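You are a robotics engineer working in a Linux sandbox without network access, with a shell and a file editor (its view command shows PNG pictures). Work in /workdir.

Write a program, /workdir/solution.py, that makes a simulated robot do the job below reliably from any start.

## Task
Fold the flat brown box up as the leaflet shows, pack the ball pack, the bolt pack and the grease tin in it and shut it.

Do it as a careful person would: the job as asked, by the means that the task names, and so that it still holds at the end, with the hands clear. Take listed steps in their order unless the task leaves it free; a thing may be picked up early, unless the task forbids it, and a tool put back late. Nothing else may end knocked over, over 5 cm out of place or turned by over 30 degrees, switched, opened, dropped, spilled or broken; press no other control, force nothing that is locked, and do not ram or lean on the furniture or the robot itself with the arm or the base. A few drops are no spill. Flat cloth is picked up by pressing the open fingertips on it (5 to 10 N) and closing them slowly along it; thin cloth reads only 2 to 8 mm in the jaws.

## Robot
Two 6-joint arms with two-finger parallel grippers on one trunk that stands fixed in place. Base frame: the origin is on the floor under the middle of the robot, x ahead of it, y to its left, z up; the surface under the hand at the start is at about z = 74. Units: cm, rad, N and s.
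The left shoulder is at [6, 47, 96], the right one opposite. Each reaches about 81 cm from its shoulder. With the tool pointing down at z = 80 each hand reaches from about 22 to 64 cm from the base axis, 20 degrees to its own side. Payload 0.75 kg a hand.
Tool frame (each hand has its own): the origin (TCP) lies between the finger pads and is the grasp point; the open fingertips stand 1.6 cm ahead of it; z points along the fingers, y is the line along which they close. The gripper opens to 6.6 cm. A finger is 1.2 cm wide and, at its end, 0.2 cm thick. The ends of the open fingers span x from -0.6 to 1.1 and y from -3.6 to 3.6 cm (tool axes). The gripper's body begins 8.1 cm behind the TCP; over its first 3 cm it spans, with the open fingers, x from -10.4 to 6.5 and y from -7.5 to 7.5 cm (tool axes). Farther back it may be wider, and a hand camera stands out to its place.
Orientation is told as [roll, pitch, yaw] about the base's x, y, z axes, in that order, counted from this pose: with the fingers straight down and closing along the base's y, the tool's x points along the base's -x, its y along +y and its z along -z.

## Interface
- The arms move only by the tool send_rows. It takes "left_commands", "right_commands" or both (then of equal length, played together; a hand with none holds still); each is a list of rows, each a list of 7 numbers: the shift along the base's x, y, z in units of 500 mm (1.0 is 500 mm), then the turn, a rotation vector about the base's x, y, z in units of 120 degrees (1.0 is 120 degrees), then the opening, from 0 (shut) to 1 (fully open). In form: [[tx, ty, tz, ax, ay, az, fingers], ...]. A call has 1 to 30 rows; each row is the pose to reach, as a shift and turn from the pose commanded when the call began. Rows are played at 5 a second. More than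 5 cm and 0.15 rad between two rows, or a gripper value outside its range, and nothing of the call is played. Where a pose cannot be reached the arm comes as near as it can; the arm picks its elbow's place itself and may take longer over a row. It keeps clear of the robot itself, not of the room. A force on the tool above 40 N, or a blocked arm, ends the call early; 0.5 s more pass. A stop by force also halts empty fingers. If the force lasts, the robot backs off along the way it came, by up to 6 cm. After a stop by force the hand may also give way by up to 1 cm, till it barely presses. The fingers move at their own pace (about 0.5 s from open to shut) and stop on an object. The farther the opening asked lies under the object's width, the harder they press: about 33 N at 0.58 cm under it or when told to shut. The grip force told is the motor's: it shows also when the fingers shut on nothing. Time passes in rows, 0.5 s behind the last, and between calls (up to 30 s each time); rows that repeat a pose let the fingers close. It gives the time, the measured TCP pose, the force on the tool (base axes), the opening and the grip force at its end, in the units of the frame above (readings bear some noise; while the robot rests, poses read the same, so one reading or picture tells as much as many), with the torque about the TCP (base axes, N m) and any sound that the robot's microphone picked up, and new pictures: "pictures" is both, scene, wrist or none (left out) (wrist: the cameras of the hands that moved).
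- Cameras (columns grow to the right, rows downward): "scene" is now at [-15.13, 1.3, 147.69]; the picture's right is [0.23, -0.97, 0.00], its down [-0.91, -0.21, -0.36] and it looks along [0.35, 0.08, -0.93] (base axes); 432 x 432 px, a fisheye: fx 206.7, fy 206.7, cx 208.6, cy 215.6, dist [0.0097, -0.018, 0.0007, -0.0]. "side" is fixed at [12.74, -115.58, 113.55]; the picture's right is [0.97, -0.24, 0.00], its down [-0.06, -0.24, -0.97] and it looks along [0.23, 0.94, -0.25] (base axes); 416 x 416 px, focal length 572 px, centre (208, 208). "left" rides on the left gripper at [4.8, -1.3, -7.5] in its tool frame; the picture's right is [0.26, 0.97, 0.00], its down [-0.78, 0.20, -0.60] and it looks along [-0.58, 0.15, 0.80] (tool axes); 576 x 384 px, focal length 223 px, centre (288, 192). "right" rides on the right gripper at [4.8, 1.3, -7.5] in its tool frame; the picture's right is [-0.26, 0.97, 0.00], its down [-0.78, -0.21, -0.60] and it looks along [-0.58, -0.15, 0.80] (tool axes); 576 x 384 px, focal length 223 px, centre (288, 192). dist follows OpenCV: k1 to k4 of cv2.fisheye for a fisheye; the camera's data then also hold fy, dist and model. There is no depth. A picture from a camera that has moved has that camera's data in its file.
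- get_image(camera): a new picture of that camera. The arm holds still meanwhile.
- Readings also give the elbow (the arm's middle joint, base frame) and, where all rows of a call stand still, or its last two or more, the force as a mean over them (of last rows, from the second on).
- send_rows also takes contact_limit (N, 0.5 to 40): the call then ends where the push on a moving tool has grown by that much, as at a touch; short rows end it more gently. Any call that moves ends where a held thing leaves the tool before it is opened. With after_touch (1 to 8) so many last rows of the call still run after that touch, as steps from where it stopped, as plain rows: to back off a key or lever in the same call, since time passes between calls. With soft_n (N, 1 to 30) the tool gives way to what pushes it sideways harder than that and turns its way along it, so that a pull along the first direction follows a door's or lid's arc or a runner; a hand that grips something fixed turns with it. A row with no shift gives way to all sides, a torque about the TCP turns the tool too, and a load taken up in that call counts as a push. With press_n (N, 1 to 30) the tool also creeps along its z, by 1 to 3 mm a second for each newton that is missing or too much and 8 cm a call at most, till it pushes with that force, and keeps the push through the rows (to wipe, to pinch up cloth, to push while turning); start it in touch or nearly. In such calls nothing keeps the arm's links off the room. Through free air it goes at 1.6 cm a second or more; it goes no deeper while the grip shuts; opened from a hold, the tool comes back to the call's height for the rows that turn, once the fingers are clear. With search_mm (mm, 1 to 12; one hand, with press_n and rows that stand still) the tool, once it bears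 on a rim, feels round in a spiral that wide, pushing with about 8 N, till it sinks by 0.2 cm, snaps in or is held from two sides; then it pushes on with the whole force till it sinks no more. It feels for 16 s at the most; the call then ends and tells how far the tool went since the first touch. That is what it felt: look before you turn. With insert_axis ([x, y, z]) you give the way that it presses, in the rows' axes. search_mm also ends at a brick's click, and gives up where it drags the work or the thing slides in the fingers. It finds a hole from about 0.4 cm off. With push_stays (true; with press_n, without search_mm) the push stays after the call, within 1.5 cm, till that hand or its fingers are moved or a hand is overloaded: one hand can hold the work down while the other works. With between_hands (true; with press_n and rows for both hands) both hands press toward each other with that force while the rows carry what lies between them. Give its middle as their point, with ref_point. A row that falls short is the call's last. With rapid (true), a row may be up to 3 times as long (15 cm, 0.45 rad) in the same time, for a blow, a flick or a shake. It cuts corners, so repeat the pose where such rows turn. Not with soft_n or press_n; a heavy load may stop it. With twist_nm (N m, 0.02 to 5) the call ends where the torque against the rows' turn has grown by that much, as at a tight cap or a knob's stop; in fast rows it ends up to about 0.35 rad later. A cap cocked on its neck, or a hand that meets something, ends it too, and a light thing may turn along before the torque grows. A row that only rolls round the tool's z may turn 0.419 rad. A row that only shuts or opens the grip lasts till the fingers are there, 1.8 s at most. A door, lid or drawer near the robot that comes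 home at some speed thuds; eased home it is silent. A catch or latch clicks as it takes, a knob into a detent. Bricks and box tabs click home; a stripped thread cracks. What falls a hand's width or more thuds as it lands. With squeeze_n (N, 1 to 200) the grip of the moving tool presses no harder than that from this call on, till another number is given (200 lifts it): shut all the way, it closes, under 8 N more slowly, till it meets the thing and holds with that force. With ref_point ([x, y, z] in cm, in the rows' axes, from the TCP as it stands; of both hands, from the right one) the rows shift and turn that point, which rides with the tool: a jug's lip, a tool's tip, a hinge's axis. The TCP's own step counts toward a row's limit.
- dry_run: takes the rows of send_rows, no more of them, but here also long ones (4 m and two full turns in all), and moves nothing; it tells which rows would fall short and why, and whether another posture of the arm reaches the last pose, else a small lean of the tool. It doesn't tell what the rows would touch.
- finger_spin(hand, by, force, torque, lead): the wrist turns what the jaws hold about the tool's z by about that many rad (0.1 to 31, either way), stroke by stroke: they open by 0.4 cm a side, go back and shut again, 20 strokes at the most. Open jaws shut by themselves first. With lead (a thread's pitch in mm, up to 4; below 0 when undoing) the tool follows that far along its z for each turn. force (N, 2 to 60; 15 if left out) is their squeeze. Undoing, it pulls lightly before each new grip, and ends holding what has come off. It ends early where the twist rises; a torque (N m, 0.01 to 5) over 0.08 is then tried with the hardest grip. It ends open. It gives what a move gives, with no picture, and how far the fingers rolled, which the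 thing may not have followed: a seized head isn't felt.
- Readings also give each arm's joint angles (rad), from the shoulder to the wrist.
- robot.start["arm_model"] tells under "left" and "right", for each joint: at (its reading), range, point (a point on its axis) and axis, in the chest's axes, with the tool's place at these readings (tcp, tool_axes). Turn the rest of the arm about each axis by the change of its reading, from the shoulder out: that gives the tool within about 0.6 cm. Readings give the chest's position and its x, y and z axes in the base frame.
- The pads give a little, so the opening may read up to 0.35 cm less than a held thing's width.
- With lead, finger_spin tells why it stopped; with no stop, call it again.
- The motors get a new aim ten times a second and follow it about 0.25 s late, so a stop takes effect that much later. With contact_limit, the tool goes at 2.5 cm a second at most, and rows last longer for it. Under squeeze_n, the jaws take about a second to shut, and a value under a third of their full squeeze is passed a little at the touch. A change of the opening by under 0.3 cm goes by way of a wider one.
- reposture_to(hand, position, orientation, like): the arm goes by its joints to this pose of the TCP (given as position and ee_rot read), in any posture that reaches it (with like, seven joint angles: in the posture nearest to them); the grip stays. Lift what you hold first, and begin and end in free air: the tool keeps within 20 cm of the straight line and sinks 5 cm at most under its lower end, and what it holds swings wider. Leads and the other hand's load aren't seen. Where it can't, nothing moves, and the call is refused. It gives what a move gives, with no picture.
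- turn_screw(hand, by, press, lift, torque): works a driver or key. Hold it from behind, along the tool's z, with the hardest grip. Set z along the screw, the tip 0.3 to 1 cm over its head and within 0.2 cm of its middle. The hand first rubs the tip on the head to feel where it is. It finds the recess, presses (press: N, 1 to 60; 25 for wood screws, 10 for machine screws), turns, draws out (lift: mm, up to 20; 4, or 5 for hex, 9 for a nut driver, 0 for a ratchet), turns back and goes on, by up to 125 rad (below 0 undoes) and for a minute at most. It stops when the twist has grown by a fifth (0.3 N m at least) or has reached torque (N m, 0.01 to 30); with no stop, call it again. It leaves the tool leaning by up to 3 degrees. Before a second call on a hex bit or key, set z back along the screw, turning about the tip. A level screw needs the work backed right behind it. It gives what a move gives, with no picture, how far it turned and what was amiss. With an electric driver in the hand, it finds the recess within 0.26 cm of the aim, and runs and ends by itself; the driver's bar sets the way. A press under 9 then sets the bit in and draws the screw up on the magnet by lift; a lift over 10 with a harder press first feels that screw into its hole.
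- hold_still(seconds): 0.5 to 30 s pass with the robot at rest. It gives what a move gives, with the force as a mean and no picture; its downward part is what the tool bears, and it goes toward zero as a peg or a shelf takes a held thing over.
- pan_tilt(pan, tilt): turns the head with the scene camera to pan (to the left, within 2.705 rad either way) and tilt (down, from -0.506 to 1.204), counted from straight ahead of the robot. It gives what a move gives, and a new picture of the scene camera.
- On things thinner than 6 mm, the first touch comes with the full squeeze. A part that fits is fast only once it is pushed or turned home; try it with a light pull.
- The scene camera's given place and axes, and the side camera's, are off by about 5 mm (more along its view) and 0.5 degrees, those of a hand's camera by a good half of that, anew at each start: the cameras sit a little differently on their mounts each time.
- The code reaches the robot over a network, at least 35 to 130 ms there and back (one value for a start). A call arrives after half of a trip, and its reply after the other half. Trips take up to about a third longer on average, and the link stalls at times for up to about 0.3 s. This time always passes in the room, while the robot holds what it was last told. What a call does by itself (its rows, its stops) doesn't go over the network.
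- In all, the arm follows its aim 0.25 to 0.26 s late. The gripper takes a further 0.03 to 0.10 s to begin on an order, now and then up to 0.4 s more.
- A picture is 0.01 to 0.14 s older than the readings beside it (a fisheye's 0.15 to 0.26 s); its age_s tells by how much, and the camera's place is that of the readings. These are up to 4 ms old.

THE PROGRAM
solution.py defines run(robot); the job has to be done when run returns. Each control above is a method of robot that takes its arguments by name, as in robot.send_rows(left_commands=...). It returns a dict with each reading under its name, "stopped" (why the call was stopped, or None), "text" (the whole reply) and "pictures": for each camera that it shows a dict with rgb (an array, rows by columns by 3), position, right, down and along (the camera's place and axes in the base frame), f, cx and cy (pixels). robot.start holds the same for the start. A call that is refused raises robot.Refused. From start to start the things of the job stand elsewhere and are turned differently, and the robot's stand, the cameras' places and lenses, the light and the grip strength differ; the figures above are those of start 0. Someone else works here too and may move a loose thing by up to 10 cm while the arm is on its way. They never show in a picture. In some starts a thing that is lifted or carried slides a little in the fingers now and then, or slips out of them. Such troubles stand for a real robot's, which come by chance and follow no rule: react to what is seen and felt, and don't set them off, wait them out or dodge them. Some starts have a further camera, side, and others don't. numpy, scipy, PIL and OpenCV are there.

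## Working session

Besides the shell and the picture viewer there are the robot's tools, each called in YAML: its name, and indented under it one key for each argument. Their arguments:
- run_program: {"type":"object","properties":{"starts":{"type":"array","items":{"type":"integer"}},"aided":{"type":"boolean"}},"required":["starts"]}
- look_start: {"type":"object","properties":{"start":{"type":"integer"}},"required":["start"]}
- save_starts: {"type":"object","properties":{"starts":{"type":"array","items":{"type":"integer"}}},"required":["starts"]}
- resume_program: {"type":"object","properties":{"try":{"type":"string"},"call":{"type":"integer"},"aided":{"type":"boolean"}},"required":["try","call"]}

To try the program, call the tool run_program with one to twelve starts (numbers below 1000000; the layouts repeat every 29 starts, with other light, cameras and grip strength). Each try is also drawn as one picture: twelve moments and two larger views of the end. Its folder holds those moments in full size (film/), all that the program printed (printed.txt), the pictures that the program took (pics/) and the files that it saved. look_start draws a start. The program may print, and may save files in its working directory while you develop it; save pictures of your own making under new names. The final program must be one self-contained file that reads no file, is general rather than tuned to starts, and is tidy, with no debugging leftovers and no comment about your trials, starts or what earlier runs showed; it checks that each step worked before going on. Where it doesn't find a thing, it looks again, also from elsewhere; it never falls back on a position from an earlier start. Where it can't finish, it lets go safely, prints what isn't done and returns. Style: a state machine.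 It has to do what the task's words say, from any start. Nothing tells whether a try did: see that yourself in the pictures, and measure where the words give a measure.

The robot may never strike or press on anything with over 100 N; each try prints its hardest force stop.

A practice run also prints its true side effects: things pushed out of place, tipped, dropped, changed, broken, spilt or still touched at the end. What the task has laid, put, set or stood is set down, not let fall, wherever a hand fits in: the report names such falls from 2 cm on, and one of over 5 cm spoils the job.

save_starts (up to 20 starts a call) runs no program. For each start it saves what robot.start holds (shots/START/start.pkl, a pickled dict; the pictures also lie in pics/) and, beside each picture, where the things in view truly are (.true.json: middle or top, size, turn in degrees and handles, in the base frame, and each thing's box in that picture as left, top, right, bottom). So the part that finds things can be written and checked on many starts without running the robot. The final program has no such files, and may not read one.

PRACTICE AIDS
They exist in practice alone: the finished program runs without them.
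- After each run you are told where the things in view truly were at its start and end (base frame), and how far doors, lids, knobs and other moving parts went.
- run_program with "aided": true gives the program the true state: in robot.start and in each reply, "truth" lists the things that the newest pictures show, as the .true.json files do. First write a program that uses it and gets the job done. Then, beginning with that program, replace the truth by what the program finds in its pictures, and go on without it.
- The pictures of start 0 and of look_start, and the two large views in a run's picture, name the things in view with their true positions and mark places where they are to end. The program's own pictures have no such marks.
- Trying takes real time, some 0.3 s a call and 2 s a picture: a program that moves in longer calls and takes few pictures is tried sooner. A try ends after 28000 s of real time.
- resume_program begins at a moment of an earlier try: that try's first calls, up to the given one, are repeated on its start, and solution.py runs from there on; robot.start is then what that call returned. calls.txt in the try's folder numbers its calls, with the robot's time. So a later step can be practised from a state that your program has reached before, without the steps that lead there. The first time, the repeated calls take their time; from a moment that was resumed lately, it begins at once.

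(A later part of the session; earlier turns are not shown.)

```bash
cd /workdir; sed -n 1,330p src/f_job.py
```

```text
# ---------------------------------------------------------------- the job

TUCK = 4.28  # depth of the wings and the flap
WINGS = ("far wing", "near wing")
ON_FRONT_WALL, ON_FLOOR = (0, 10.5, 25), (0, 2, 15)  # where the left hand presses to slide the card, and its lean
OVER_WALL = 7.3  # how high things are carried into the box
SHUT_PLACE = (37.5, -4, 0)  # where both hands reach round the box to shut it
LID_STANDS = [{"back wall": back, "lid": lid, **dict.fromkeys(WINGS, 88 if lid > 40 else 60)}
              for back, lid in ((40, 3), (45, 17), (60, 22), (85, 25), (90, 50), (90, 62), (90, 75), (90, 90))]
HOLD = 22  # N with which one hand pins the card while the other folds it


def finger(point, rotation, outward, width=OPEN):
    """Where the middle of the tips has to be so that the finger on the outward side has its lowest corner at this point."""
    across = rotation[:, 1] * np.sign(rotation[:, 1] @ outward)
    return point - across * width / 2 + Z * 0.52 * abs(rotation[2, 0])


def other(hand):
    return HANDS[hand == "left"]


class Hinge:
    """A panel, the place on its crease where a hand works, and how that hand is held."""

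    def __init__(self, rig, hand, point, out, width, rotation, jaws=OPEN):
        self.rig, self.hand, self.point, self.out, self.width = rig, hand, vec(*point, 0), out, width
        self.rotation, self.jaws = rotation, jaws

    def with_hand(self, rotation, jaws=OPEN):
        return Hinge(self.rig, self.hand, self.point[:2], self.out, self.width, rotation, jaws)

    def at(self, reach, height, inward=0, down=0):
        """The outer finger, so far out from the crease and so high, pushing inward and down."""
        tip = finger(self.point + reach * self.out + height * Z, self.rotation, self.out, self.jaws)
        return self.rig.at(tip, self.rotation, self.jaws, -inward * self.out - down * Z)

    def arc(self, degrees, radius, squeeze=0, lift=0, drop=0):
        """The outer finger on the panel at that angle, pushing toward the crease and round it."""
        (reach, height), (cos, sin) = polar(radius, degrees), polar(1, degrees)
        return self.at(reach, height - drop, squeeze * cos + lift * sin, squeeze * sin - lift * cos)

    def angle(self):
        """How far round the crease the outer finger has come."""
        offset = self.rig.tip(self.hand) - finger(self.point + CARD / 2 * Z, self.rotation, self.out, self.jaws)
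        return np.degrees(np.arctan2(offset[2], offset @ self.out))


class Job:
    def __init__(self, robot):
        self.robot, self.rig = robot, Rig(robot)
        self.box, self.arms = self.rig.box, self.rig.arms
        self.items, self.table, self.carried = things_to_pack(), None, None

    # -------------------------------------------------------- finding things

    def park(self, *hands):
        self.rig.move({hand: [Goal(vec(36, 34 * self.arms[hand].side - 4, 96), hand_axes(-45 * self.arms[hand].side), OPEN)]
                       for hand in hands}, rest=1, free=True)

    def search(self, turns, stands=({},)):
        """Searches for the box with the head's camera, from one direction after another."""
        self.park(*HANDS)
        for pan, tilt in ((-0.1, 1.0), (-0.4, 0.8), (0.2, 1.2)):
            scene = View("scene", self.robot.pan_tilt(pan=pan, tilt=tilt)["pictures"]["scene"], self.arms)
            if self.box.search(scene, turns, stands):
                self.box.update(scene)
                return scene
        raise Trouble("the box doesn't show")

    def survey(self):
        """Finds the flat box and the table's edges, and learns how the hands' cameras sit."""
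        rig, scene, unknown = self.rig, self.search(np.arange(-180, 180, 4)), set(HANDS)
        for n, (left, right) in enumerate((((-2, 17, 16), (0, -16, 16)), ((-3, 11, 8), (5, -12, 8)))):
            rig.move({"left": [rig.at(left, hand_axes(-90 * n, 10 + 15 * n))], "right": [rig.at(right, hand_axes(-90 * n, -15 * n))]},
                     rest=1, free=True)
            for hand in HANDS:
                view = rig.view(hand)
                if hand in unknown and self.box.find_mount(view):
                    unknown.remove(hand)
                require(self.box.update(view) >= 0, "the box isn't where it was")
        self.table = Table(self.box.camera(scene)[0])

    def find_again(self):
        raised = self.box.angle("back wall") > 20
        self.search(np.arange(-60, 61, 4), LID_STANDS if raised else [{}])
        offsets = {"left": (-2, 17, 20 if raised else 15), "right": (0, -18, 24 if raised else 15)}
        self.rig.move({hand: [Goal(self.box.origin + offsets[hand], hand_axes(0, 20 * arm.side), OPEN)] for hand, arm in self.arms.items()},
                      rest=1, free=True)
        self.rig.look(*HANDS)

    def let_go(self):
        """Puts back what is being carried, and draws both hands out and up."""
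        if self.carried and self.arms["left"].width > 2.5:
            with suppress(Trouble):
                self.carry(self.carried, self.carried.centre, self.arms["left"].present().rotation, OVER_WALL)
        self.carried = None
        for hand, arm in self.arms.items():
            start, width = arm.present(), min(arm.width + 2, OPEN)
            drawn = start.tip - 3 * start.rotation[:, 2] + Z
            raised = vec(*drawn[:2], max(drawn[2], TABLE + 9))
            clear = vec(drawn[0] - 2, drawn[1] + 4 * arm.side, max(drawn[2], TABLE + 16))
            for path in ([(start.tip, start.width)] * 2 + [(start.tip, width)] * 3, [(drawn, width), (raised, width)], [(clear, width)]):
                with suppress(Trouble):
                    self.rig.move({hand: [Goal(tip, start.rotation, jaws) for tip, jaws in path]}, rest=1, free=len(path) == 1, squeeze_n=200)

    def find_items(self, items):
        """Looks over the table from one place after another till all of them have shown."""
        missing = list(items)
        for x, y, yaw in ((42, 28, -90), (42, 15, -90), (30, 22, 0), (44, 22, 0), (36, 36, -90), (50, 30, -45), (36, 5, -45)):
            self.rig.move({"left": [Goal(vec(x, y, TABLE + 21), hand_axes(yaw, 15 * (y < 10)), 0)]}, rest=1, free=True)
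            camera = self.box.camera(self.rig.view("left"))[0]
            missing = [item for item in missing if not item.find(camera)]
            if not missing:
                return
        raise Trouble(f"the {missing[0].name} doesn't show")

    # -------------------------------------------------------- moving the things to pack

    def grip_for(self, item):
        """The left hand's yaw and lean for a thing, and whether it then grips the long way."""
        options = []
        for yaw in np.arange(-90, 1, 15) if item.round else (item.yaw + 125 + vec(0, 90)) % 180 - 125:
            lengthwise = not item.round and abs((yaw - item.yaw + 45) % 180 - 45) > 45
            for lean in range(0, 40, 5):
                reach = self.arms["left"].reach(item.centre, item_axes(yaw, lean))
                options.append((20 * max(reach - 57.5, 0) + lean + 30 * lengthwise + abs(yaw + 90) / 50, yaw, lean, lengthwise))
        return min(options)[1:]

    def pick(self, item):
        """Grips a thing where it is seen from close above. Returns the hand's lean, and whether it grips the long way."""
        rig, arm = self.rig, self.arms["left"]
        for _ in range(5):
            aimed, (yaw, lean, lengthwise) = item.centre, self.grip_for(item)
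            rotation = item_axes(yaw, lean)
            rig.move({"left": [Goal(aimed + height * Z, rotation, OPEN) for height in (9, 4.5)]}, rest=1, free=True)
            if not item.find(self.box.camera(rig.view("left"))[0], aimed):
                self.find_items([item])
                continue
            twist = 0 if item.round else (item.yaw - yaw + 90 * lengthwise + 90) % 180 - 90
            if np.linalg.norm(item.centre - aimed) > 1 or abs(twist) > 12:
                continue
            rotation = item_axes(yaw + twist, lean)
            rig.move({"left": [Goal(item.centre + height * Z, rotation, OPEN) for height in (2.8, GRIP_HEIGHT)]}, step=1.2, rest=1)
            if arm.true_tip()[0][2] < TABLE + 1.4:
                rig.grip("left", 0)
                if abs(arm.width - item.size[int(not lengthwise)] + 0.15) < 0.5:
                    self.carried = item
                    return lean, lengthwise
                rig.grip("left", OPEN)
            rig.rise("left", 5)
        raise Trouble(f"the {item.name} couldn't be gripped")

    def carry(self, item, place, rotation, height):
        """Takes what the left hand grips to that place, at that height, and sets it down."""
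        rig, arm = self.rig, self.arms["left"]
        start, held = arm.present(), arm.width
        over = vec(*place[:2], TABLE + GRIP_HEIGHT + height)
        rig.move({"left": [Goal(vec(*start.tip[:2], over[2]), start.rotation, 0), Goal(over, rotation, 0)]}, step=2, rest=1, free=True, laden=True)
        require(abs(arm.width - held) < 1, f"the {item.name} slipped")
        rig.move({"left": [Goal(place + (GRIP_HEIGHT + above) * Z, rotation, 0, -down * Z) for above, down in ((1, 0), (0, 0), (0, 3))]}, step=1, rest=1)
        rig.grip("left", min(held + 1.4, OPEN))
        rig.rise("left", height + 2)
        item.centre, self.carried = place, None

    def set_aside(self, item):
        """Moves a thing to the nearest bare spot that is clear of the card and easy to reach."""
        spots = self.table.bare_spots(4.2)
        require(len(spots), "the table has no bare spot")
        lean, lengthwise = self.pick(item)
        gaps = np.min([np.linalg.norm(spots - near.centre, axis=1) for near in self.items if near is not item], 0)
        faults = np.maximum([INNER_END + 8 - spots[:, 1], 8.5 - gaps, spots[:, 0] - 54], 0).sum(0)
        best = (np.linalg.norm(spots - item.centre, axis=1) + 20 * faults).argmin()
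        self.carry(item, spots[best], item_axes(0 if lengthwise else -90, lean), 3.5)
        item.yaw = 90.0

    def make_room(self):
        for _ in range(4):
            self.find_items(self.items)
            in_way = [item for item in self.items if item.centre[1] < INNER_END + 6.5 and item.centre[0] < self.work_place()[0] + 19]
            if not in_way:
                return
            for item in sorted(in_way, key=lambda item: -item.centre[1]):
                self.set_aside(item)
        raise Trouble("the things to pack are still in the way")

    def is_packed(self, item):
        return (np.abs((item.centre - self.box.origin) @ self.box.axes) < (SIDE_X - 1, END_Y - 1, 1)).all()

    def pack(self, item):
        for _ in range(4):
            self.find_items([item])
            if self.is_packed(item):
                return
            _, lean, lengthwise = self.grip_for(item)
            if lengthwise or lean > 15:
                self.set_aside(item)
                continue
            self.rig.look("left")
            lean, lengthwise = self.pick(item)
            place = self.box.origin + self.box.axes @ item.berth
            if lengthwise or lean > 20:
                place = item.centre
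            self.carry(item, place, self.box.axes @ item_axes(-90 * (not lengthwise), lean), OVER_WALL)
            if item.find(self.box.camera(self.rig.view("left"))[0], place, CARD) and self.is_packed(item):
                return
        raise Trouble(f"the {item.name} isn't in the box")

    # -------------------------------------------------------- holding and sliding the card

    def work_place(self, reach=SIDE_X + WALL, y=-5.5):
        """Where the card's near edge, so far from the box's middle, lies either well on the table or well over its edge."""
        return vec(reach + (25.75 if self.table.near > 27.2 else max(25.75, self.table.near + 2.1)), y, TABLE)

    def bearing(self, hand, down, sideways=(0, 0, 0)):
        """The hand stays where it is and pushes so."""
        goal = self.arms[hand].present()
        return Goal(goal.tip, goal.rotation, goal.width, self.box.axes @ sideways - down * Z)

    def pin(self, spots, force):
        """Pins the card to the table with both open fingertips of each hand; a spot is x, y and the hand's lean."""
        def over(heights, parts):
            return {hand: [self.rig.at((x, y, CARD + 0.52 * abs(np.sin(np.radians(lean))) + height), hand_axes(-90, lean), OPEN, -part * force * Z)
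                           for height, part in zip(heights, parts)] for hand, (x, y, lean) in spots.items()}

        self.rig.move(over((8.5, 1.5), (0, 0)), rest=1, free=True)
        self.rig.look(*spots)
        self.rig.move(over((0.7, 0, 0, 0), (0, 0, 0.4, 1)), step=0.8)

    def slide(self, left, place):
        """Slides the card under both hands' fingertips till it lies square at that place; the left hand presses at that spot."""
        rig = self.rig
        for slack in (1.4, 1, 1, 1.4, 2):
            offset, yaw = place - self.box.origin, np.degrees(self.box.x[2])
            if (np.abs([*offset[:2], yaw]) < slack * vec(0.7, 1.3, 3)).all():
                return
            self.pin({"left": left, "right": (0, -20, -10)}, 8)
            origin, paths = self.box.origin, {}
            for hand, arm in self.arms.items():
                start, turns = arm.present(), [turn(Z, -k / 4 * yaw) for k in range(5)]
                tips = [origin + k / 4 * offset + rotation @ (start.tip - origin) for k, rotation in enumerate(turns)]
                drag = start.push + 2.5 * unit(tips[-1] - tips[0])
                paths[hand] = [Goal(tip, rotation @ start.rotation, OPEN, drag) for tip, rotation in zip(tips, turns)]
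            rig.move(paths, step=1.2, rest=1)
            self.box.x[Tracker.PLACE] = *place[:2], 0
            rig.rise(*HANDS, 8)
            rig.look(*HANDS, "scene", shift=1.2, degrees=4)
        raise Trouble("the box doesn't slide into place")

    # -------------------------------------------------------- folding

    def pry(self, hinge, squeeze, drop):
        """Sets a fingertip on the table beside a panel, presses it against the edge and lifts. Returns how far the tip ends off its arc."""
        rig, hand, holder, edge = self.rig, hinge.hand, other(hinge.hand), hinge.width
        rig.move({hand: [hinge.at(edge + 0.8, 3), hinge.at(edge + 0.6, 1.2)]}, step=1.5, rest=1, free=True)
        rig.look(hand)
        path = [hinge.at(edge + 0.55, 0.3), hinge.at(edge + 0.55, 0, 0, 2), hinge.at(edge + 0.55, 0, 0, 5), hinge.at(edge + 0.5, 0, 4, 4),
                hinge.at(edge, 0, 5, 4), hinge.at(edge, 0, squeeze, 5), hinge.at(edge, 0, squeeze + 1, 3)]
        plain, braced = self.bearing(holder, HOLD), self.bearing(holder, HOLD, 0.5 * squeeze * hinge.out)
        rig.move({hand: path, holder: [plain] * 5 + [braced]}, step=0.6)
        lifts = [hinge.arc(degrees, edge, squeeze, min(degrees / 2, 2 + degrees / 8), drop * min(degrees / 14, 1)) for degrees in range(0, 35, 2)]
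        rig.move({hand: lifts})
        arm = self.arms[hand]
        return np.linalg.norm(arm.true_tip()[0] - arm.goal.tip)

    def lift_edge(self, crease, hinge):
        """Pries a flat panel up a little, lets it settle, then gets the fingertip under it and lifts it halfway."""
        hand, edge, holder, ajar = hinge.hand, hinge.width, other(hinge.hand), False
        for _ in range(7):
            miss = self.pry(hinge, *((8, 0.6) if ajar else (13, 0)))
            held = miss < 1.15 or miss < 2.7 and self.box.favours({crease: 42}, {crease: 2}, self.rig.view(hand)) > 0.45
            if held and ajar:
                onward = [hinge.arc(degrees, edge, squeeze, 4, 0.7) for degrees, squeeze in ((43, 5), (58, 2))]
                self.rig.move({hand: onward, holder: [self.bearing(holder, HOLD)]}, step=0.6)
                return
            self.rig.move({hand: [hinge.arc(33, edge, 4, 2), hinge.at(edge + 0.8, 3.5)], holder: [self.bearing(holder, HOLD)]}, step=0.8)
            self.box.expect(crease, 9 if held else 5, 4)
            ajar = held
        raise Trouble(f"the {crease} can't be pried up")

    def press_over(self, hinge, peak, leave):
        """Pushes a lifted panel on to the peak angle, holds it there to take its set, and eases it back."""
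        rig, hand, holder, radius = self.rig, hinge.hand, other(hinge.hand), hinge.width - 1.2
        angles, force, short = np.linspace(75, peak, 6), peak / 22, []
        rig.move({hand: [hinge.arc(degrees, radius, 0, degrees / 22, -CARD) for degrees in angles], holder: [self.bearing(holder, HOLD)]},
                 step=1.2, rest=1)
        while sum(degrees < 2.5 for degrees in short) < 7 and len(short) < 16:
            short.append(peak - hinge.angle())
            force = np.clip(force + np.clip(0.45 * short[-1], -3, 4), 0, 22)
            rig.move({hand: [hinge.arc(peak, radius, 0, force, -CARD)]}, rest=4)
        rig.move({hand: [hinge.arc(degrees, radius, drop=-CARD) for degrees in angles[-2::-1]] + leave}, step=1.5, rest=1, free=True)

    def confirm(self, hand, folded, unfolded):
        """Checks in a hand's picture that the creases stand near the folded angles and not near the others."""
        view = self.rig.view(hand)
        share = self.box.favours(folded, unfolded, view)
        for crease, degrees in (folded if share > 0.65 else unfolded).items():
            self.box.expect(crease, degrees, 7)
        self.box.loosen(0.3, 1)
        self.box.update(view)
        require(share > 0.65, f"the {next(iter(folded))} isn't up")

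    def raise_side(self, s):
        side = END_NAMES[s] + " side"
        self.slide(ON_FRONT_WALL, self.work_place())
        hinge = Hinge(self.rig, "right", (s * SIDE_X, -5.5), s * X, WALL, hand_axes(-90, -16 - 4 * s, 7 * s))
        self.rig.move({"right": [self.rig.at((4 * s, -14, 9), hinge.rotation), hinge.at(WALL + 0.8, 8)]})
        self.pin({"left": (-2.5 * s, 0.2, 33)}, HOLD)
        self.lift_edge(side, hinge)
        self.press_over(hinge, 152, [hinge.at(2, 4), hinge.at(4, 9)])
        ears = [END_NAMES[s] + " front ear", END_NAMES[s] + " back ear"]
        self.confirm("right", {side: 89, **dict.fromkeys(ears, -20)}, {side: 12, **dict.fromkeys(ears, 0)})
        self.rig.rise("left", 8)

    def fold_ear(self, hand, s):
        """Pinches an ear from above and turns it well past square about its crease."""
        rig, end = self.rig, self.arms[hand].side
        side, ear = END_NAMES[s] + " side", END_NAMES[s] + (" front ear" if end > 0 else " back ear")

        def on_ear(wall, fold, width, height=3.4):
            tilt, swing = turn(Y, s * (90 - wall)), turn(Z, s * end * fold)
            return rig.at(vec(s * SIDE_X, end * SIDE_Y, CARD / 2) + tilt @ swing @ vec(0, end * 3.6, height),
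                          tilt @ swing @ hand_axes(-90 * s * end), width)

        if self.box.angle(ear) > 75:
            return
        rig.move({hand: [on_ear(self.box.angle(side), -8, 5.5, height) for height in (9, 6.5)]}, rest=1, free=True)
        rig.look(hand)
        wall, fold = self.box.angle(side), max(self.box.angle(ear), -8)
        rig.move({hand: [on_ear(wall, fold, 5.5)]}, step=1.2, rest=1, free=True)
```

```bash
cd /workdir; sed -n 331,620p src/f_job.py; cat dev/full.py; cat dev/mk.py; cat dev/harness.py
```

```text
        rig.grip(hand, 0)
        require(self.arms[hand].width > 0.1, f"the {ear} wasn't caught")
        rig.move({hand: [on_ear(wall + part * (87 - wall), fold + part * (145 - fold), 0) for part in np.linspace(0.1, 1, 10)]}, rest=1)
        self.box.expect(ear, 40, 20)
        rig.wait(7)
        require(self.arms[hand].width > 0.1, f"the {ear} slipped")
        rig.move({hand: [on_ear(87 + part * (wall - 87), 145 - 60 * part, 0) for part in np.linspace(0.2, 1, 5)]})
        rig.grip(hand, 2.5)
        rig.move({hand: [on_ear(wall, 85, 2.5, 9)]}, rest=1, free=True)
        self.box.expect(ear, 84, 5)

    def fold_back_ears(self):
        self.pin({"left": (0, 16, 25)}, 12)
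        for s in (-1, 1):
            self.fold_ear("right", s)
        self.rig.rise("left", 8)
        self.rig.move({"right": [self.rig.at((0, -20, 10), hand_axes(-90, -10))]})

    def fold_front_ears(self):
        self.slide(ON_FRONT_WALL, vec(37.5, 1, TABLE))
        self.pin({"right": (0, -16, -10)}, 12)
        for s in (1, -1):
            self.fold_ear("left", s)
        self.rig.look("left")
        self.rig.rise("right", 9)

    def raise_front(self):
        """Pries up the inner wall, which opens a way under the front wall, and stands that against the ears."""
        rig = self.rig
        inner = Hinge(rig, "left", (0, 13.8), Y, INNER_END - 13.8, hand_axes(0, 10))
        front = Hinge(rig, "left", (0, END_Y), Y, WALL, hand_axes(0, 25))
        rig.move({"left": [rig.at((0, 14, 10), inner.rotation), inner.at(inner.width + 0.8, 8)]})
        self.pin({"right": (0, -3.3, -15)}, HOLD)
        self.lift_edge("wall top", inner)
        path = [front.at(7, 2), front.at(5.3, 0.6, 2), front.arc(14, 4.5, 1, 3, 0.3)] + [front.arc(degrees, 4.3, 0, 4) for degrees in (30, 45, 60, 75, 86)]
        rig.move({"left": path}, step=1, rest=1)
        rig.wait(8)
        rig.move({"left": [front.arc(65, 4.3), front.at(5.5, 3.5), front.at(5.5, 11)]}, step=1.5, rest=1, free=True)
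        self.confirm("left", {"front wall": 51, "wall top": 6, "inner wall": 15}, {"front wall": 3, "wall top": 6, "inner wall": 15})

    def roll_over(self):
        """One finger turns the inner wall over the ears while the other backs the front wall."""
        rig, box = self.rig, self.box

        def upper(front, over):
            return box.point("inner wall", vec(0, 17.3, -CARD / 2), {"front wall": front, "wall top": over / 2, "inner wall": over / 2})

        def lower(front, height):
            return box.point("front wall", vec(0, END_Y + height, -CARD / 2), {"front wall": front})

        def leaning(tip):
            rotation = hand_axes(0, 55)
            return rig.at(tip + 2.5 * rotation[:, 1], rotation, 5)

        def backing(front, gap=0):
            rotation = hand_axes(0, 55)
            return rig.at(lower(front, 3.4) + gap * Y - OPEN / 2 * rotation[:, 1], rotation)

        def spanning(front, over, height):
            high, low = upper(front, over), lower(front, height)
            lean = np.degrees(np.arctan2(high[2] - low[2], low[1] - high[1]))
            return rig.at((high + low) / 2, hand_axes(0, lean), np.linalg.norm(high - low), -3 * polar(1, over)[1] * Z)

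        if not self.arms["right"].goal.push.any():
            self.pin({"right": (0, -3.3, -15)}, HOLD)
        if box.angle("wall top") + box.angle("inner wall") < 60:
            path = [leaning(upper(51, 24) + 2 * Y), leaning(upper(62, 30)), leaning(upper(76, 40)), spanning(86, 58, 3.9)]
        else:
            path = [backing(45, 2.5), backing(50), backing(65), backing(80)]
        rig.move({"left": [Goal(path[0].tip + 2 * Y + 5 * Z, path[0].rotation, path[0].width), path[0]]}, step=2, rest=1, free=True)
        rig.move({"left": path[1:]}, step=1, rest=1)
        for crease in ("front wall", "wall top", "inner wall"):
            box.expect(crease, 58, 10)
        rig.move({"left": [spanning(86, 75, 3.6), spanning(86, 90, 3.3), spanning(86, 112, 2.9)]}, step=0.6, rest=1)
        rig.move({"right": [self.bearing("right", 0), rig.at((0, -3.3, 7.5), hand_axes(-90, -15)), rig.at((0, -14, 10), hand_axes(-90, -15))]}, free=True)
        rig.move({"left": [spanning(87, 135, 2.5)]}, step=0.6, rest=1)

    def lock_tabs(self):
        """Pinches the inner wall upright, wipes it down so that its tabs enter their slots, and presses them home from above."""
        rig, arm = self.rig, self.arms["left"]

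        def astride(inner, outer, height, width=None, down=0):
            return rig.at((0, (inner + outer) / 2, height), hand_axes(0), outer - inner if width is None else width, -down * Z)

        def on_top(height, down=0):
            return rig.at((0, 7.75, height), hand_axes(-90), 0, -down * Z)

        rig.move({"left": [astride(5.0, 8.45, height) for height in (2.3, 1.6, 1.0)]}, step=0.8, rest=1)
        for _ in range(6):
            rig.move({"left": [astride(8.35 - part * arm.width, 8.35, 1.0) for part in (0.75, 0.55)] + [astride(7.3, 8.3, 1.0, 0)]}, rest=3)
            if arm.width < 1.1:
                break
            rig.move({"left": [astride(7.6 - arm.width, 8.45, height) for height in (1.0, 1.0, 0.7)]}, rest=2)
        require(arm.width < 1.1, "the inner wall doesn't go upright")
        rig.move({"left": [astride(7.3, 8.3, 1.1 - down / 30, 0, down) for down in (0, 0, 0, 4, 8, 12, 16, 16, 16, 16, 8, 0)]}, squeeze_n=7)
        rig.move({"left": [astride(7.0, 8.6, 1.0), astride(5.5, 10.5, 1.0)]}, rest=1, squeeze_n=200)
        rig.move({"left": [astride(5.5, 10.5, 8), on_top(8.5), on_top(6.5)]}, rest=1, free=True)
        rig.move({"left": [on_top(5.6, down) for down in (0, 5, 10, 15, 20, 20, 20, 10, 0)]}, step=0.5)
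        rig.rise("left", 5)
        require(rig.clicks, "the tabs didn't click home")
        for crease in ("front wall", "wall top", "inner wall", "far side", "near side", "far front ear", "near front ear"):
            self.box.expect(crease, 89.5, 1)
        rig.look("left", shift=0.6, degrees=2)

    def fold_wing(self, s):
        wing = END_NAMES[s] + " wing"
        self.slide(ON_FLOOR, self.work_place(LID_X + TUCK, 11))
        hinge = Hinge(self.rig, "right", (s * LID_X, -25), s * X, TUCK, hand_axes(-90, -16 - 4 * s, 7 * s))
        pressing = hinge.with_hand(hand_axes(-90, -36, 7 * s))
        self.rig.move({"right": [self.rig.at((4 * s, -33, 9), hinge.rotation), hinge.at(TUCK + 0.8, 8)]})
        self.pin({"left": (-1.3 * s, -18.6, 28)}, HOLD)
        self.lift_edge(wing, hinge)
        self.press_over(pressing, 100, [pressing.at(4, 3), hinge.at(6, 9)])
        self.confirm("right", {wing: 60}, {wing: 8})
        self.rig.rise("left", 8)

    def fold_flap(self):
        hinge = Hinge(self.rig, "right", (3.5, FLAP_Y), -Y, TUCK, hand_axes(0, -17))
        pressing = hinge.with_hand(hand_axes(0, -35), 3)
        self.rig.move({"right": [hinge.at(TUCK + 5, 9)]})
        self.pin({"left": (-0.8, -20, 36)}, HOLD)
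        self.lift_edge("flap", hinge)
        self.press_over(pressing, 142, [pressing.at(2, 3), hinge.at(8, 9)])
        self.confirm("right", {"flap": 85}, {"flap": 12})
        self.rig.rise("left", 10)

    def raise_lid(self):
        """Lifts the lid by its flap till a finger fits under it, then pushes it up till the back wall stands against its ears."""
        rig, box = self.rig, self.box
        self.slide(ON_FLOOR, vec(37.5, 5, TABLE))
        hinge = Hinge(rig, "right", (0, -END_Y), -Y, -FLAP_Y - END_Y + CARD / 2, hand_axes(0, -35))

        def on_flap(back, width, above=0, pull=0):
            lid = box.angle("lid") * (1 - pull / 7)
            return rig.at(box.point("flap", vec(0, FLAP_Y - 2.2, 0), {"back wall": back, "lid": lid}) + above * Z,
                          hand_axes(0, box.angle("flap") - 90 + 0.8 * back + lid), width, vec(0, *polar(pull, 180 - back)))

        def under_lid(degrees):
            return hinge.at(*np.subtract(polar(hinge.width, degrees), polar(2, max(degrees, 55))), 1.5 * polar(1, degrees)[1])

        holding = [rig.at((0, 2, CARD + height), hand_axes(0, 12), 0, -down * Z) for height, down in ((9, 0), (1.5, 0), (0, 0), (0, 14))]
        rig.move({"left": holding[:2], "right": [on_flap(box.angle("back wall"), 4, above) for above in (9, 4)]}, rest=1, free=True)
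        rig.look("right")
        start = box.angle("back wall")
        rig.move({"left": holding[2:], "right": [on_flap(start, 4)]}, step=1, rest=1)
        rig.grip("right", 0)
        require(self.arms["right"].width > 0.1, "the flap wasn't caught")
        rig.move({"right": [on_flap(back, 0, 0, min(2 * k, 7)) for k, back in enumerate(np.linspace(start, 34, 10))]}, step=1, rest=15)
        box.expect("lid", box.angle("lid") / 2, 3)
        rig.move({"right": [on_flap(back, 0, 0, pull) for back, pull in ((29, 5), (24, 3), (20, 1), (16, 0), (12, 0))]}, step=1)
        rig.grip("right", 4)
        rig.move({"right": [on_flap(12, 4, 5), hinge.at(hinge.width + 3, 12), hinge.at(hinge.width + 1.5, 0.8)]}, rest=1, free=True)
        rig.move({"right": [under_lid(degrees) for degrees in range(7, 50, 6)]}, step=1.5, rest=1)
        rig.move({"right": [under_lid(degrees) for degrees in range(54, 97, 6)]}, step=1.5, rest=1)
        rig.wait(6)
        rig.move({"right": [under_lid(degrees) for degrees in range(90, 49, -10)] + [hinge.at(17, 15), hinge.at(22, 18)]}, step=2, rest=1, free=True)
        self.confirm("right", {"back wall": 39, "lid": 2}, {"back wall": 4, "lid": 0})
        rig.rise("left", 10)

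    # -------------------------------------------------------- shutting

    def on_lid(self, back, lid, along, lean, across=0, away=0, down=0):
        """The right hand's open fingertips on the outside of the lid, so far along it."""
        point = self.box.point("lid", vec(across, LID_Y - along, -CARD - away), {"back wall": back, "lid": lid})
        return self.rig.at(point, hand_axes(-90, lean), OPEN, -down * Z)

    def bracing(self, gap=0.0, height=2.5):
        """The left hand's open fingertips before the front wall."""
        return self.rig.at((0, END_Y + 0.6 + gap, height), hand_axes(-90, 35))

    def see_lid(self, back, lid, **others):
        for crease, (degrees, spread) in {"back wall": back, "lid": lid, **others}.items():
            self.box.expect(crease, degrees, spread)
        self.rig.look(*HANDS, shift=0.7, degrees=2)
        return self.box.angle("back wall"), self.box.angle("lid")

    def place_box(self):
        """Takes the open box by its front wall to where it is shut."""
        rig = self.rig

        def astride(height, width):
            return rig.at((0, 7.8, height), hand_axes(0, 3), width)

        rig.move({"left": [astride(12, 4), astride(7.5, 4)]}, rest=1, free=True)
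        rig.look("left")
        rig.move({"left": [astride(3.3, 4)]}, step=1.2, rest=1)
        rig.grip("left", 0)
        require(self.arms["left"].width > 0.5, "the front wall wasn't caught")
        self.box.x[Tracker.PLACE] = SHUT_PLACE
        rig.move({"left": [astride(3.3, 0)]}, step=1.5, rest=1)
        rig.grip("left", 4)
        rig.move({"left": [astride(8.5, 4)]}, step=2)

    def tip_lid(self):
        """Pushes the lid forward till it leans over the box, while the left hand keeps the box from sliding."""
        rig, box = self.rig, self.box
        if box.angle("back wall") < 70:
            self.place_box()
        rig.move({"left": [self.bracing(3, 9), self.bracing(2)]}, rest=1, free=True)
        back, lid = self.see_lid((box.angle("back wall"), 4), (box.angle("lid"), 4))
        stages = [stage for stage in ((40, 2, 13.3), (55, 7, 13.3), (70, 11, 13), (80, 13, 12), (88, 16, 11), (90, 31, 10))
                  if stage[0] + stage[1] > back + lid] or [(back, lid, 10)]
        rig.move({"left": [self.bracing()],
                  "right": [self.on_lid(back, lid, stages[0][2] + beyond, lean, 7.5, away) for beyond, lean, away in ((9.5, -50, 1), (6, -58, 4), (0, -58, 3))]},
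                 rest=1, free=True)
        rig.move({"right": [self.on_lid(*stage, -58, 7.5) for stage in stages]}, step=1.5, rest=10, free=True)
        box.expect("back wall", 90, 2)
        box.expect("lid", stages[-1][1] - 2, 3)

    def wings_inside(self, *views):
        return all(self.box.favours({wing: 88}, {wing: 45}, *views) > 0.35 for wing in WINGS)

    def tuck_wings(self):
        """Both hands pinch the wings in and take the lid down by them till they are inside the side walls."""
        rig, box = self.rig, self.box

        def on_wing(s, lid, fold, depth):
            wing = END_NAMES[s] + " wing"
            return box.point(wing, vec(s * (LID_X + depth), LID_Y - 10, -CARD / 2), {"lid": lid, wing: fold})

        def spanning(lid, fold, push=0):
            drop = polar(3.1, fold)[1] + 0.35 + min(push, 4) / 7
            tilt = turn(vec(0, *polar(1, 90 - lid)), np.degrees(np.arcsin(drop / OPEN)))
            return rig.at(on_wing(1, lid, fold, 3.1) - OPEN / 2 * tilt @ X, tilt @ hand_axes(-90, -60), OPEN, -push * X)

        def poking(lid, fold, push=0, away=0):
            return rig.at(on_wing(-1, lid, fold, 3.4) + vec(-0.43 - 0.6 * away, 0, away), hand_axes(0, 10, -34), 0, push * X)

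        def pinch(*stages):
            """Returns how much farther apart the hands end than they should."""
            rig.move({"right": [spanning(*stage) for stage in stages], "left": [poking(*stage) for stage in stages]}, step=0.5, rest=1)
            return sum(-arm.side * (arm.true_tip()[0] - arm.goal.tip) @ box.axes[:, 0] for arm in self.arms.values())

        around = [self.bracing(3, 9), rig.at((-12, 14, 16), hand_axes(-45, 8, -3), 0)]
        rig.move({"left": around + [poking(box.angle("lid"), 40, 0, away) for away in (4, 1.5)]}, rest=1, free=True)
        start = self.see_lid((90, 2), (box.angle("lid"), 4))[1]
        lid = min(start, 30)
        gap = pinch((start, 40), (start, 56), (start, 70, 2), (lid, 85, 3), (lid, 108, 4))
        for push in (4, 6.5, 9, 12):
            if push > 4:
                gap = pinch((lid, 108, push))
            if gap < 0.45:
                break
        require(gap < 0.45, "the wings don't fold in")
        gap = pinch(*[(lid, 108, push) for lid in (34, 40, 50, 60)])
        rig.move({"right": [spanning(59, 85), self.on_lid(90, 56, 9.5, -52, 7.5, 0.5)],
                  "left": [poking(59, 85), poking(56, 60, 0, 2)]}, step=1, rest=1, free=True)
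        self.see_lid((89, 2), (54, 5), **dict.fromkeys(WINGS, (88, 2)))
        views = [rig.view("right")]
        rig.move({"left": [poking(56, 60, 0, 6)] + around[::-1] + [self.bracing(2), self.bracing()]}, rest=1, free=True)
        require(gap < 1.1 and self.wings_inside(*views, rig.view("left"), rig.view("scene")), "the wings aren't inside the side walls")

    def tuck_flap(self):
        """Takes the lid down to the front wall, and on while the left hand holds its flap in."""
        rig, box = self.rig, self.box

        def on_flap(lid, fold, depth, push=0, away=0):
            point = box.point("flap", vec(0, FLAP_Y - depth, -CARD / 2), {"back wall": 90, "lid": lid, "flap": fold})
            return rig.at(point + vec(0, 0.35 + away, 0.3 * away), hand_axes(-90, 50), OPEN, -push * Y)

        start = box.angle("lid")
        rig.move({"right": [self.on_lid(90, start, 10, -45, 5, 1), self.on_lid(90, start, 11.5, -38, 0, 1)]}, step=2, rest=1, free=True)
        rig.move({"right": [self.on_lid(90, lid, 11.5, -35, down=down) for lid, down in ((start, 0), (max(start, 60), 2), (67, 3))]}, step=0.8, rest=1)
        rig.move({"left": [self.bracing(2.5, 4), on_flap(66, 80, 3, 0, 2.5), on_flap(66, 80, 3, 0, 1)]}, step=2.5, rest=1, free=True)
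        lid = self.see_lid((90, 1), (66, 3))[1]
        rig.move({"left": [on_flap(lid, 85, 3), on_flap(lid, 106, 3, 2)]}, step=0.5, rest=1)
        stages = ((73, 2.8), (80, 1.9))
        rig.move({"left": [on_flap(lid, 106, depth, 2) for lid, depth in stages],
                  "right": [self.on_lid(90, lid, 11.5, -35, down=4) for lid, _ in stages]}, step=0.5, rest=2)
        require(rig.tip("right")[2] < WALL + 3.2, "the flap doesn't go inside the front wall")
        box.expect("lid", 82, 3)
        rig.move({"left": [on_flap(80, 90, 1.5, 0, 3), self.bracing(2.5), self.bracing(0.1)]}, step=1.5, rest=1, free=True)

    def press_shut(self):
        rig = self.rig
        rig.move({"right": [self.on_lid(90, lid, 11.5, -30, down=down) for lid, down in ((85, 4), (90, 5), (91, 6))]}, step=0.6, rest=1)
        rig.wait(10)
        rig.move({"right": [self.on_lid(90, 90, 11.5, -30, away=away) for away in (0, 1.5, 9)],
                  "left": [self.bracing(0.1), self.bracing(2), self.bracing(4, 11)]}, rest=1, free=True)
        self.see_lid((89, 3), (89, 4), flap=(88, 2))
        share = self.box.favours({"lid": 91}, {"lid": 72}, rig.view("left"), rig.view("right"))
        require(share > 0.65, "the lid doesn't stay shut")
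pass
import sys,glob,pickle,base64
# mk.py exp.py [run call]   builds the dev solution.py ;  mk.py final  builds the real one
src=''.join(open(f).read() for f in sorted(glob.glob('/workdir/src/*.py')))
if sys.argv[1]=='final':
    open('/workdir/solution.py','w').write(src); sys.exit()
blob=None
if len(sys.argv)>2:
    d=glob.glob(f'/workdir/runs/{sys.argv[2]}*')[0]; f=open(d+'/states.pkl','rb'); have=[]
    try:
        while True:
            s=pickle.load(f); have.append(s['n'])
            if s['n']==int(sys.argv[3]): blob=base64.b64encode(pickle.dumps(s)).decode()
    except EOFError: pass
    assert blob, have
    print('resume',d.replace('/workdir/',''),sys.argv[3])
out=src+'\n'+open('/workdir/dev/harness.py').read()+f'\nSAVED={blob!r}\n'+open(sys.argv[1]).read()
compile(out,'solution.py','exec')
open('/workdir/solution.py','w').write(out)
# ---------------------------------------------------------------- DEV HARNESS
import pickle, base64, json, time
LOG = open('log.txt', 'a')
def log(*a): print(*a, file=LOG, flush=True)
def f2(v, n=2): return '[' + ' '.join(f'{x:.{n}f}' for x in np.ravel(v)) + ']'
TRUE_NAME = {'back wall': 'back wall', 'right back ear': 'near back ear', 'left back ear': 'far back ear', 'right front ear': 'near front ear', 'left front ear': 'far front ear', 'right side': 'near side', 'left side': 'far side', 'lid': 'lid', 'right lid wing': 'near wing', 'left lid wing': 'far wing', 'front wall': 'front wall', 'wall top': 'wall top', 'inner wall': 'inner wall', 'lid flap': 'flap'}
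def short(n): return {"far wing":"FWG","near wing":"NWG"}.get(n) or ("".join(w[0] for w in n.split()).upper() if " " in n else n)
class DEV: n = 0; truth = {}; job = None; angles = {}; clock = 0; hist = []; state = ''
class DevRobot:
    def __init__(s, robot):
        s._r = robot; s.start = robot.start; s.Refused = robot.Refused; s._truth(robot.start)
    def _truth(s, r):
        DEV.clock = r.get('clock', DEV.clock)
        for t in r.get('truth') or []:
            n = t['name'].replace('flat brown box ', ''); DEV.truth[n] = t
            if n in TRUE_NAME: DEV.angles[TRUE_NAME[n]] = t['now']
    def __getattr__(s, name):
        f = getattr(s._r, name)
        def call(**k):
            dump()
            if name == 'send_rows' and DEV.state in FILM: k['pictures'] = 'wrist'
            try: r = f(**k)
            except s._r.Refused as e:
                log(DEV.n, 'REFUSED', name, e); raise
            DEV.n += 1; s._truth(r)
            for l in r['text'].split('\n'):
                if l.strip() and not l.startswith(('clock', 'left_', 'right_', 'chest', 'head', 'left joints', 'right joints', 'truth', 'taken', 'stops so far')): log(DEV.n, '  !', l[:260])
            return r
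        return call
def plain(o):
    if isinstance(o, Goal): return ('Goal', o.__dict__)
    if isinstance(o, Table): return ('Table', {k: (v.astype(np.float16) if k == 'room' else v) for k, v in o.__dict__.items()})
    if isinstance(o, Item): return None
    if isinstance(o, list) and o and isinstance(o[0], Item): return ('Items', [{k: v for k, v in i.__dict__.items() if k != 'tint'} for i in o])
    return o
def state():
    j = DEV.job; g = j.rig
    return dict(n=DEV.n, clicks=g.clicks, state=DEV.state, arms={h: {k: plain(v) for k, v in a.__dict__.items()} for h, a in g.arms.items()},
                box={k: v for k, v in g.box.__dict__.items() if k != 'arms'}, truth=DEV.truth, angles=DEV.angles,
                job={k: plain(v) for k, v in j.__dict__.items() if k not in ('rig', 'box', 'arms', 'robot')})
PENDING = {}
def dump():
    if DEV.job is not None and DEV.n in PENDING:
        with open('states.pkl', 'ab') as f: pickle.dump(PENDING.pop(DEV.n), f)
def mark():
    if DEV.job is not None: PENDING[DEV.n] = pickle.loads(pickle.dumps(state()))
def restore(j, blob):
    s = pickle.loads(base64.b64decode(blob)); DEV.n = s['n']; DEV.truth = s['truth']; DEV.angles = s['angles']; j.rig.clicks = s.get('clicks', 0)
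    def un(v):
        if not (isinstance(v, tuple) and len(v) == 2 and isinstance(v[0], str)): return v
        if v[0] == 'Goal': return Goal(**v[1])
        if v[0] == 'Table': t = Table.__new__(Table); t.__dict__.update(v[1]); return t
        if v[0] == 'Items':
            out = things_to_pack()
            for i, d in zip(out, v[1]): i.__dict__.update({k: w for k, w in d.items() if k != 'berth'})
            return out
        return v
    for h, d in s['arms'].items(): j.rig.arms[h].__dict__.update({k: un(v) for k, v in d.items()})
    j.rig.box.__dict__.update(s['box']); j.__dict__.update({k: un(v) for k, v in s['job'].items()})
def status():
    b = DEV.job.rig.box; t = DEV.truth.get('flat brown box'); o = f'est{f2(b.x[:2],1)} {np.degrees(b.x[2]):.1f}'
    if t: o += f" T{f2(t['centre'],1)} {t['yaw']%360-180:.0f}" + (f" tilt{t['tilt']}" if t['tilt'] else '')
    for c in CREASES:
        if abs(b.angle(c)) > 2 or abs(DEV.angles.get(c, 0)) > 2: o += f" {short(c)}={b.angle(c):.0f}" + (f"/{DEV.angles[c]:.0f}" if c in DEV.angles else '')
    return o
_move = Rig.move
def move(self, paths, *a, **k):
    try: return _move(self, paths, *a, **k)
    except Trouble as e:
        log(DEV.n, 'STOP', e); raise
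    finally:
        o = f'{DEV.n} t={DEV.clock:.0f}'
        for h in (HANDS if VERBOSE > 1 else paths):
            arm = self.arms[h]; B = self.box.axes; p, R = arm.true_tip()
            o += f" |{h[0]} {f2(self.tip(h))} d{f2((p-arm.goal.tip)@B)} e{np.degrees(np.linalg.norm(rotvec(R@arm.goal.rotation.T))):.1f} F{f2(arm.force@B,0)} w{arm.width:.2f}"
        log(o); mark()
        if DEV.state in FILM: log('     ', status())
Rig.move = move
_update = Tracker.update
def update(self, view, *a, **k):
    r = _update(self, view, *a, **k)
    if DEV.job is not None: log(DEV.n, 'see', view.name, r, status()); mark()
    return r
Tracker.update = update
_wait = Rig.wait
def wait(self, s): _wait(self, s); mark()
Rig.wait = wait
_view = Rig.view
def view(self, c):
    v = _view(self, c); mark(); return v
Rig.view = view
VERBOSE = 1
_find = Item.find
def find(self, *a, **k):
    r = _find(self, *a, **k); t = DEV.truth.get(self.name)
    if r: log(DEV.n, 'item', self.name, f2(self.centre[:2], 1), self.yaw, *((f2(t['centre'], 1), (t['yaw'] + 90) % 180 - 90) if t else ())); mark()
    return r
Item.find = find
def peek(cam='scene'):
    DEV.job.rig.view(cam); log(DEV.n, 'peek', cam, status())
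def traced(cls, name, label):
    f = getattr(cls, name)
    def g(self, *a, **k):
        r = f(self, *a, **k); log(DEV.n, label, *[x for x in a if isinstance(x, (str, dict, int, float))], '->', round(float(r), 2)); return r
    setattr(cls, name, g)
traced(Tracker, 'favours', 'favours'); traced(Job, 'pry', 'pry'); traced(Hinge, 'angle', 'hinge'); traced(Tracker, 'search', 'search')
_init = Job.__init__
def init(self, robot):
    _init(self, robot); DEV.job = self
    if SAVED: restore(self, SAVED)
Job.__init__ = init
_states_of = states_of
def states_of(job):
    states = _states_of(job); order = list(states); skip = set(order[:order.index(BEGIN)]) if BEGIN else set()
    def wrap(name, action):
        def f():
            if name in skip: skip.discard(name); return
            if name == UNTIL: raise KeyboardInterrupt
            DEV.state = name; mark(); log('==', name, DEV.n, f't={DEV.clock:.0f}')
            if name in BEFORE: BEFORE.pop(name)(job)
            try: action()
            except Trouble as e: log('== TROUBLE', name, DEV.n, e); raise
            if PEEK and not FAKE: peek('scene')
        return f
    return {n: (wrap(n, a), b) for n, (a, b) in states.items()}
_run = run
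def run(robot):
    try:
        if 'experiment' in globals(): experiment(Job(DevRobot(robot)))
        else: _run(DevRobot(robot))
    except KeyboardInterrupt: pass
    except Exception:
        import traceback; log(traceback.format_exc())
    finally: dump(); log('END', DEV.n, f't={DEV.clock:.0f}', status())
FILM = (); FAKE = False; BEGIN = UNTIL = None; PEEK = True; BEFORE = {}
def sync(*names):
    """dev only: take crease angles from the truth"""
    for c in names or CREASES:
        if c in DEV.angles: DEV.job.box.expect(c, DEV.angles[c], 3 if abs(DEV.angles[c]) > 1 else 0.2)
    mark()
```

```bash
cd /workdir; python3 dev/mk.py dev/full.py; cp -r src /tmp/src_042; cat dev/sm.sh dev/lg.sh dev/lt.sh
```

```text
#!/bin/bash
# sm.sh RUN: calls per state and troubles, one line a start
for d in /workdir/runs/$1_*; do python3 - $d <<'PY'
import sys,re
L=[l.rstrip() for l in open(sys.argv[1]+'/log.txt')]; out=[]; last=None
for l in L:
    m=re.match(r'== (.*) (\d+) t=\d+$',l) or re.match(r'(END) (\d+)',l)
    if m:
        if last: out.append(f"{''.join(w[0] for w in last[0].split() if w!='the')}{int(m[2])-last[1]}{last[2]}")
        last=[m[1],int(m[2]),'']
    elif l.startswith('== TROUBLE'): last[2]='!'
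    elif 'Traceback' in l: out.append('CRASH')
print(sys.argv[1].split('_')[-1],*out)
PY
done
#!/bin/bash
# lg.sh RUN [from-line]
cat /workdir/runs/$1*/log.txt | sed "s/.*stops so far.*/@@/" | sed -z 's/\n      est/  est/g' | sed -E 's/ T\[([^]]*) 74\.[12]\]/ T[\1]/; s/ w6\.(5[5-9]|6[0-9])//g' | tail -n +${2:-1} | grep -v "^@@" | cut -c1-400
#!/bin/bash
# lt.sh RUN [from-line] [drop-regex]: log with true angles only
/workdir/dev/lg.sh $1 ${2:-1} | sed -E 's/est\[[^]]*\] [-0-9.]* //; s/=-?[0-9]+\//=/g' | sed -E "s/ (${3:-XXX})=[-0-9]*//g" | cut -c1-300
```

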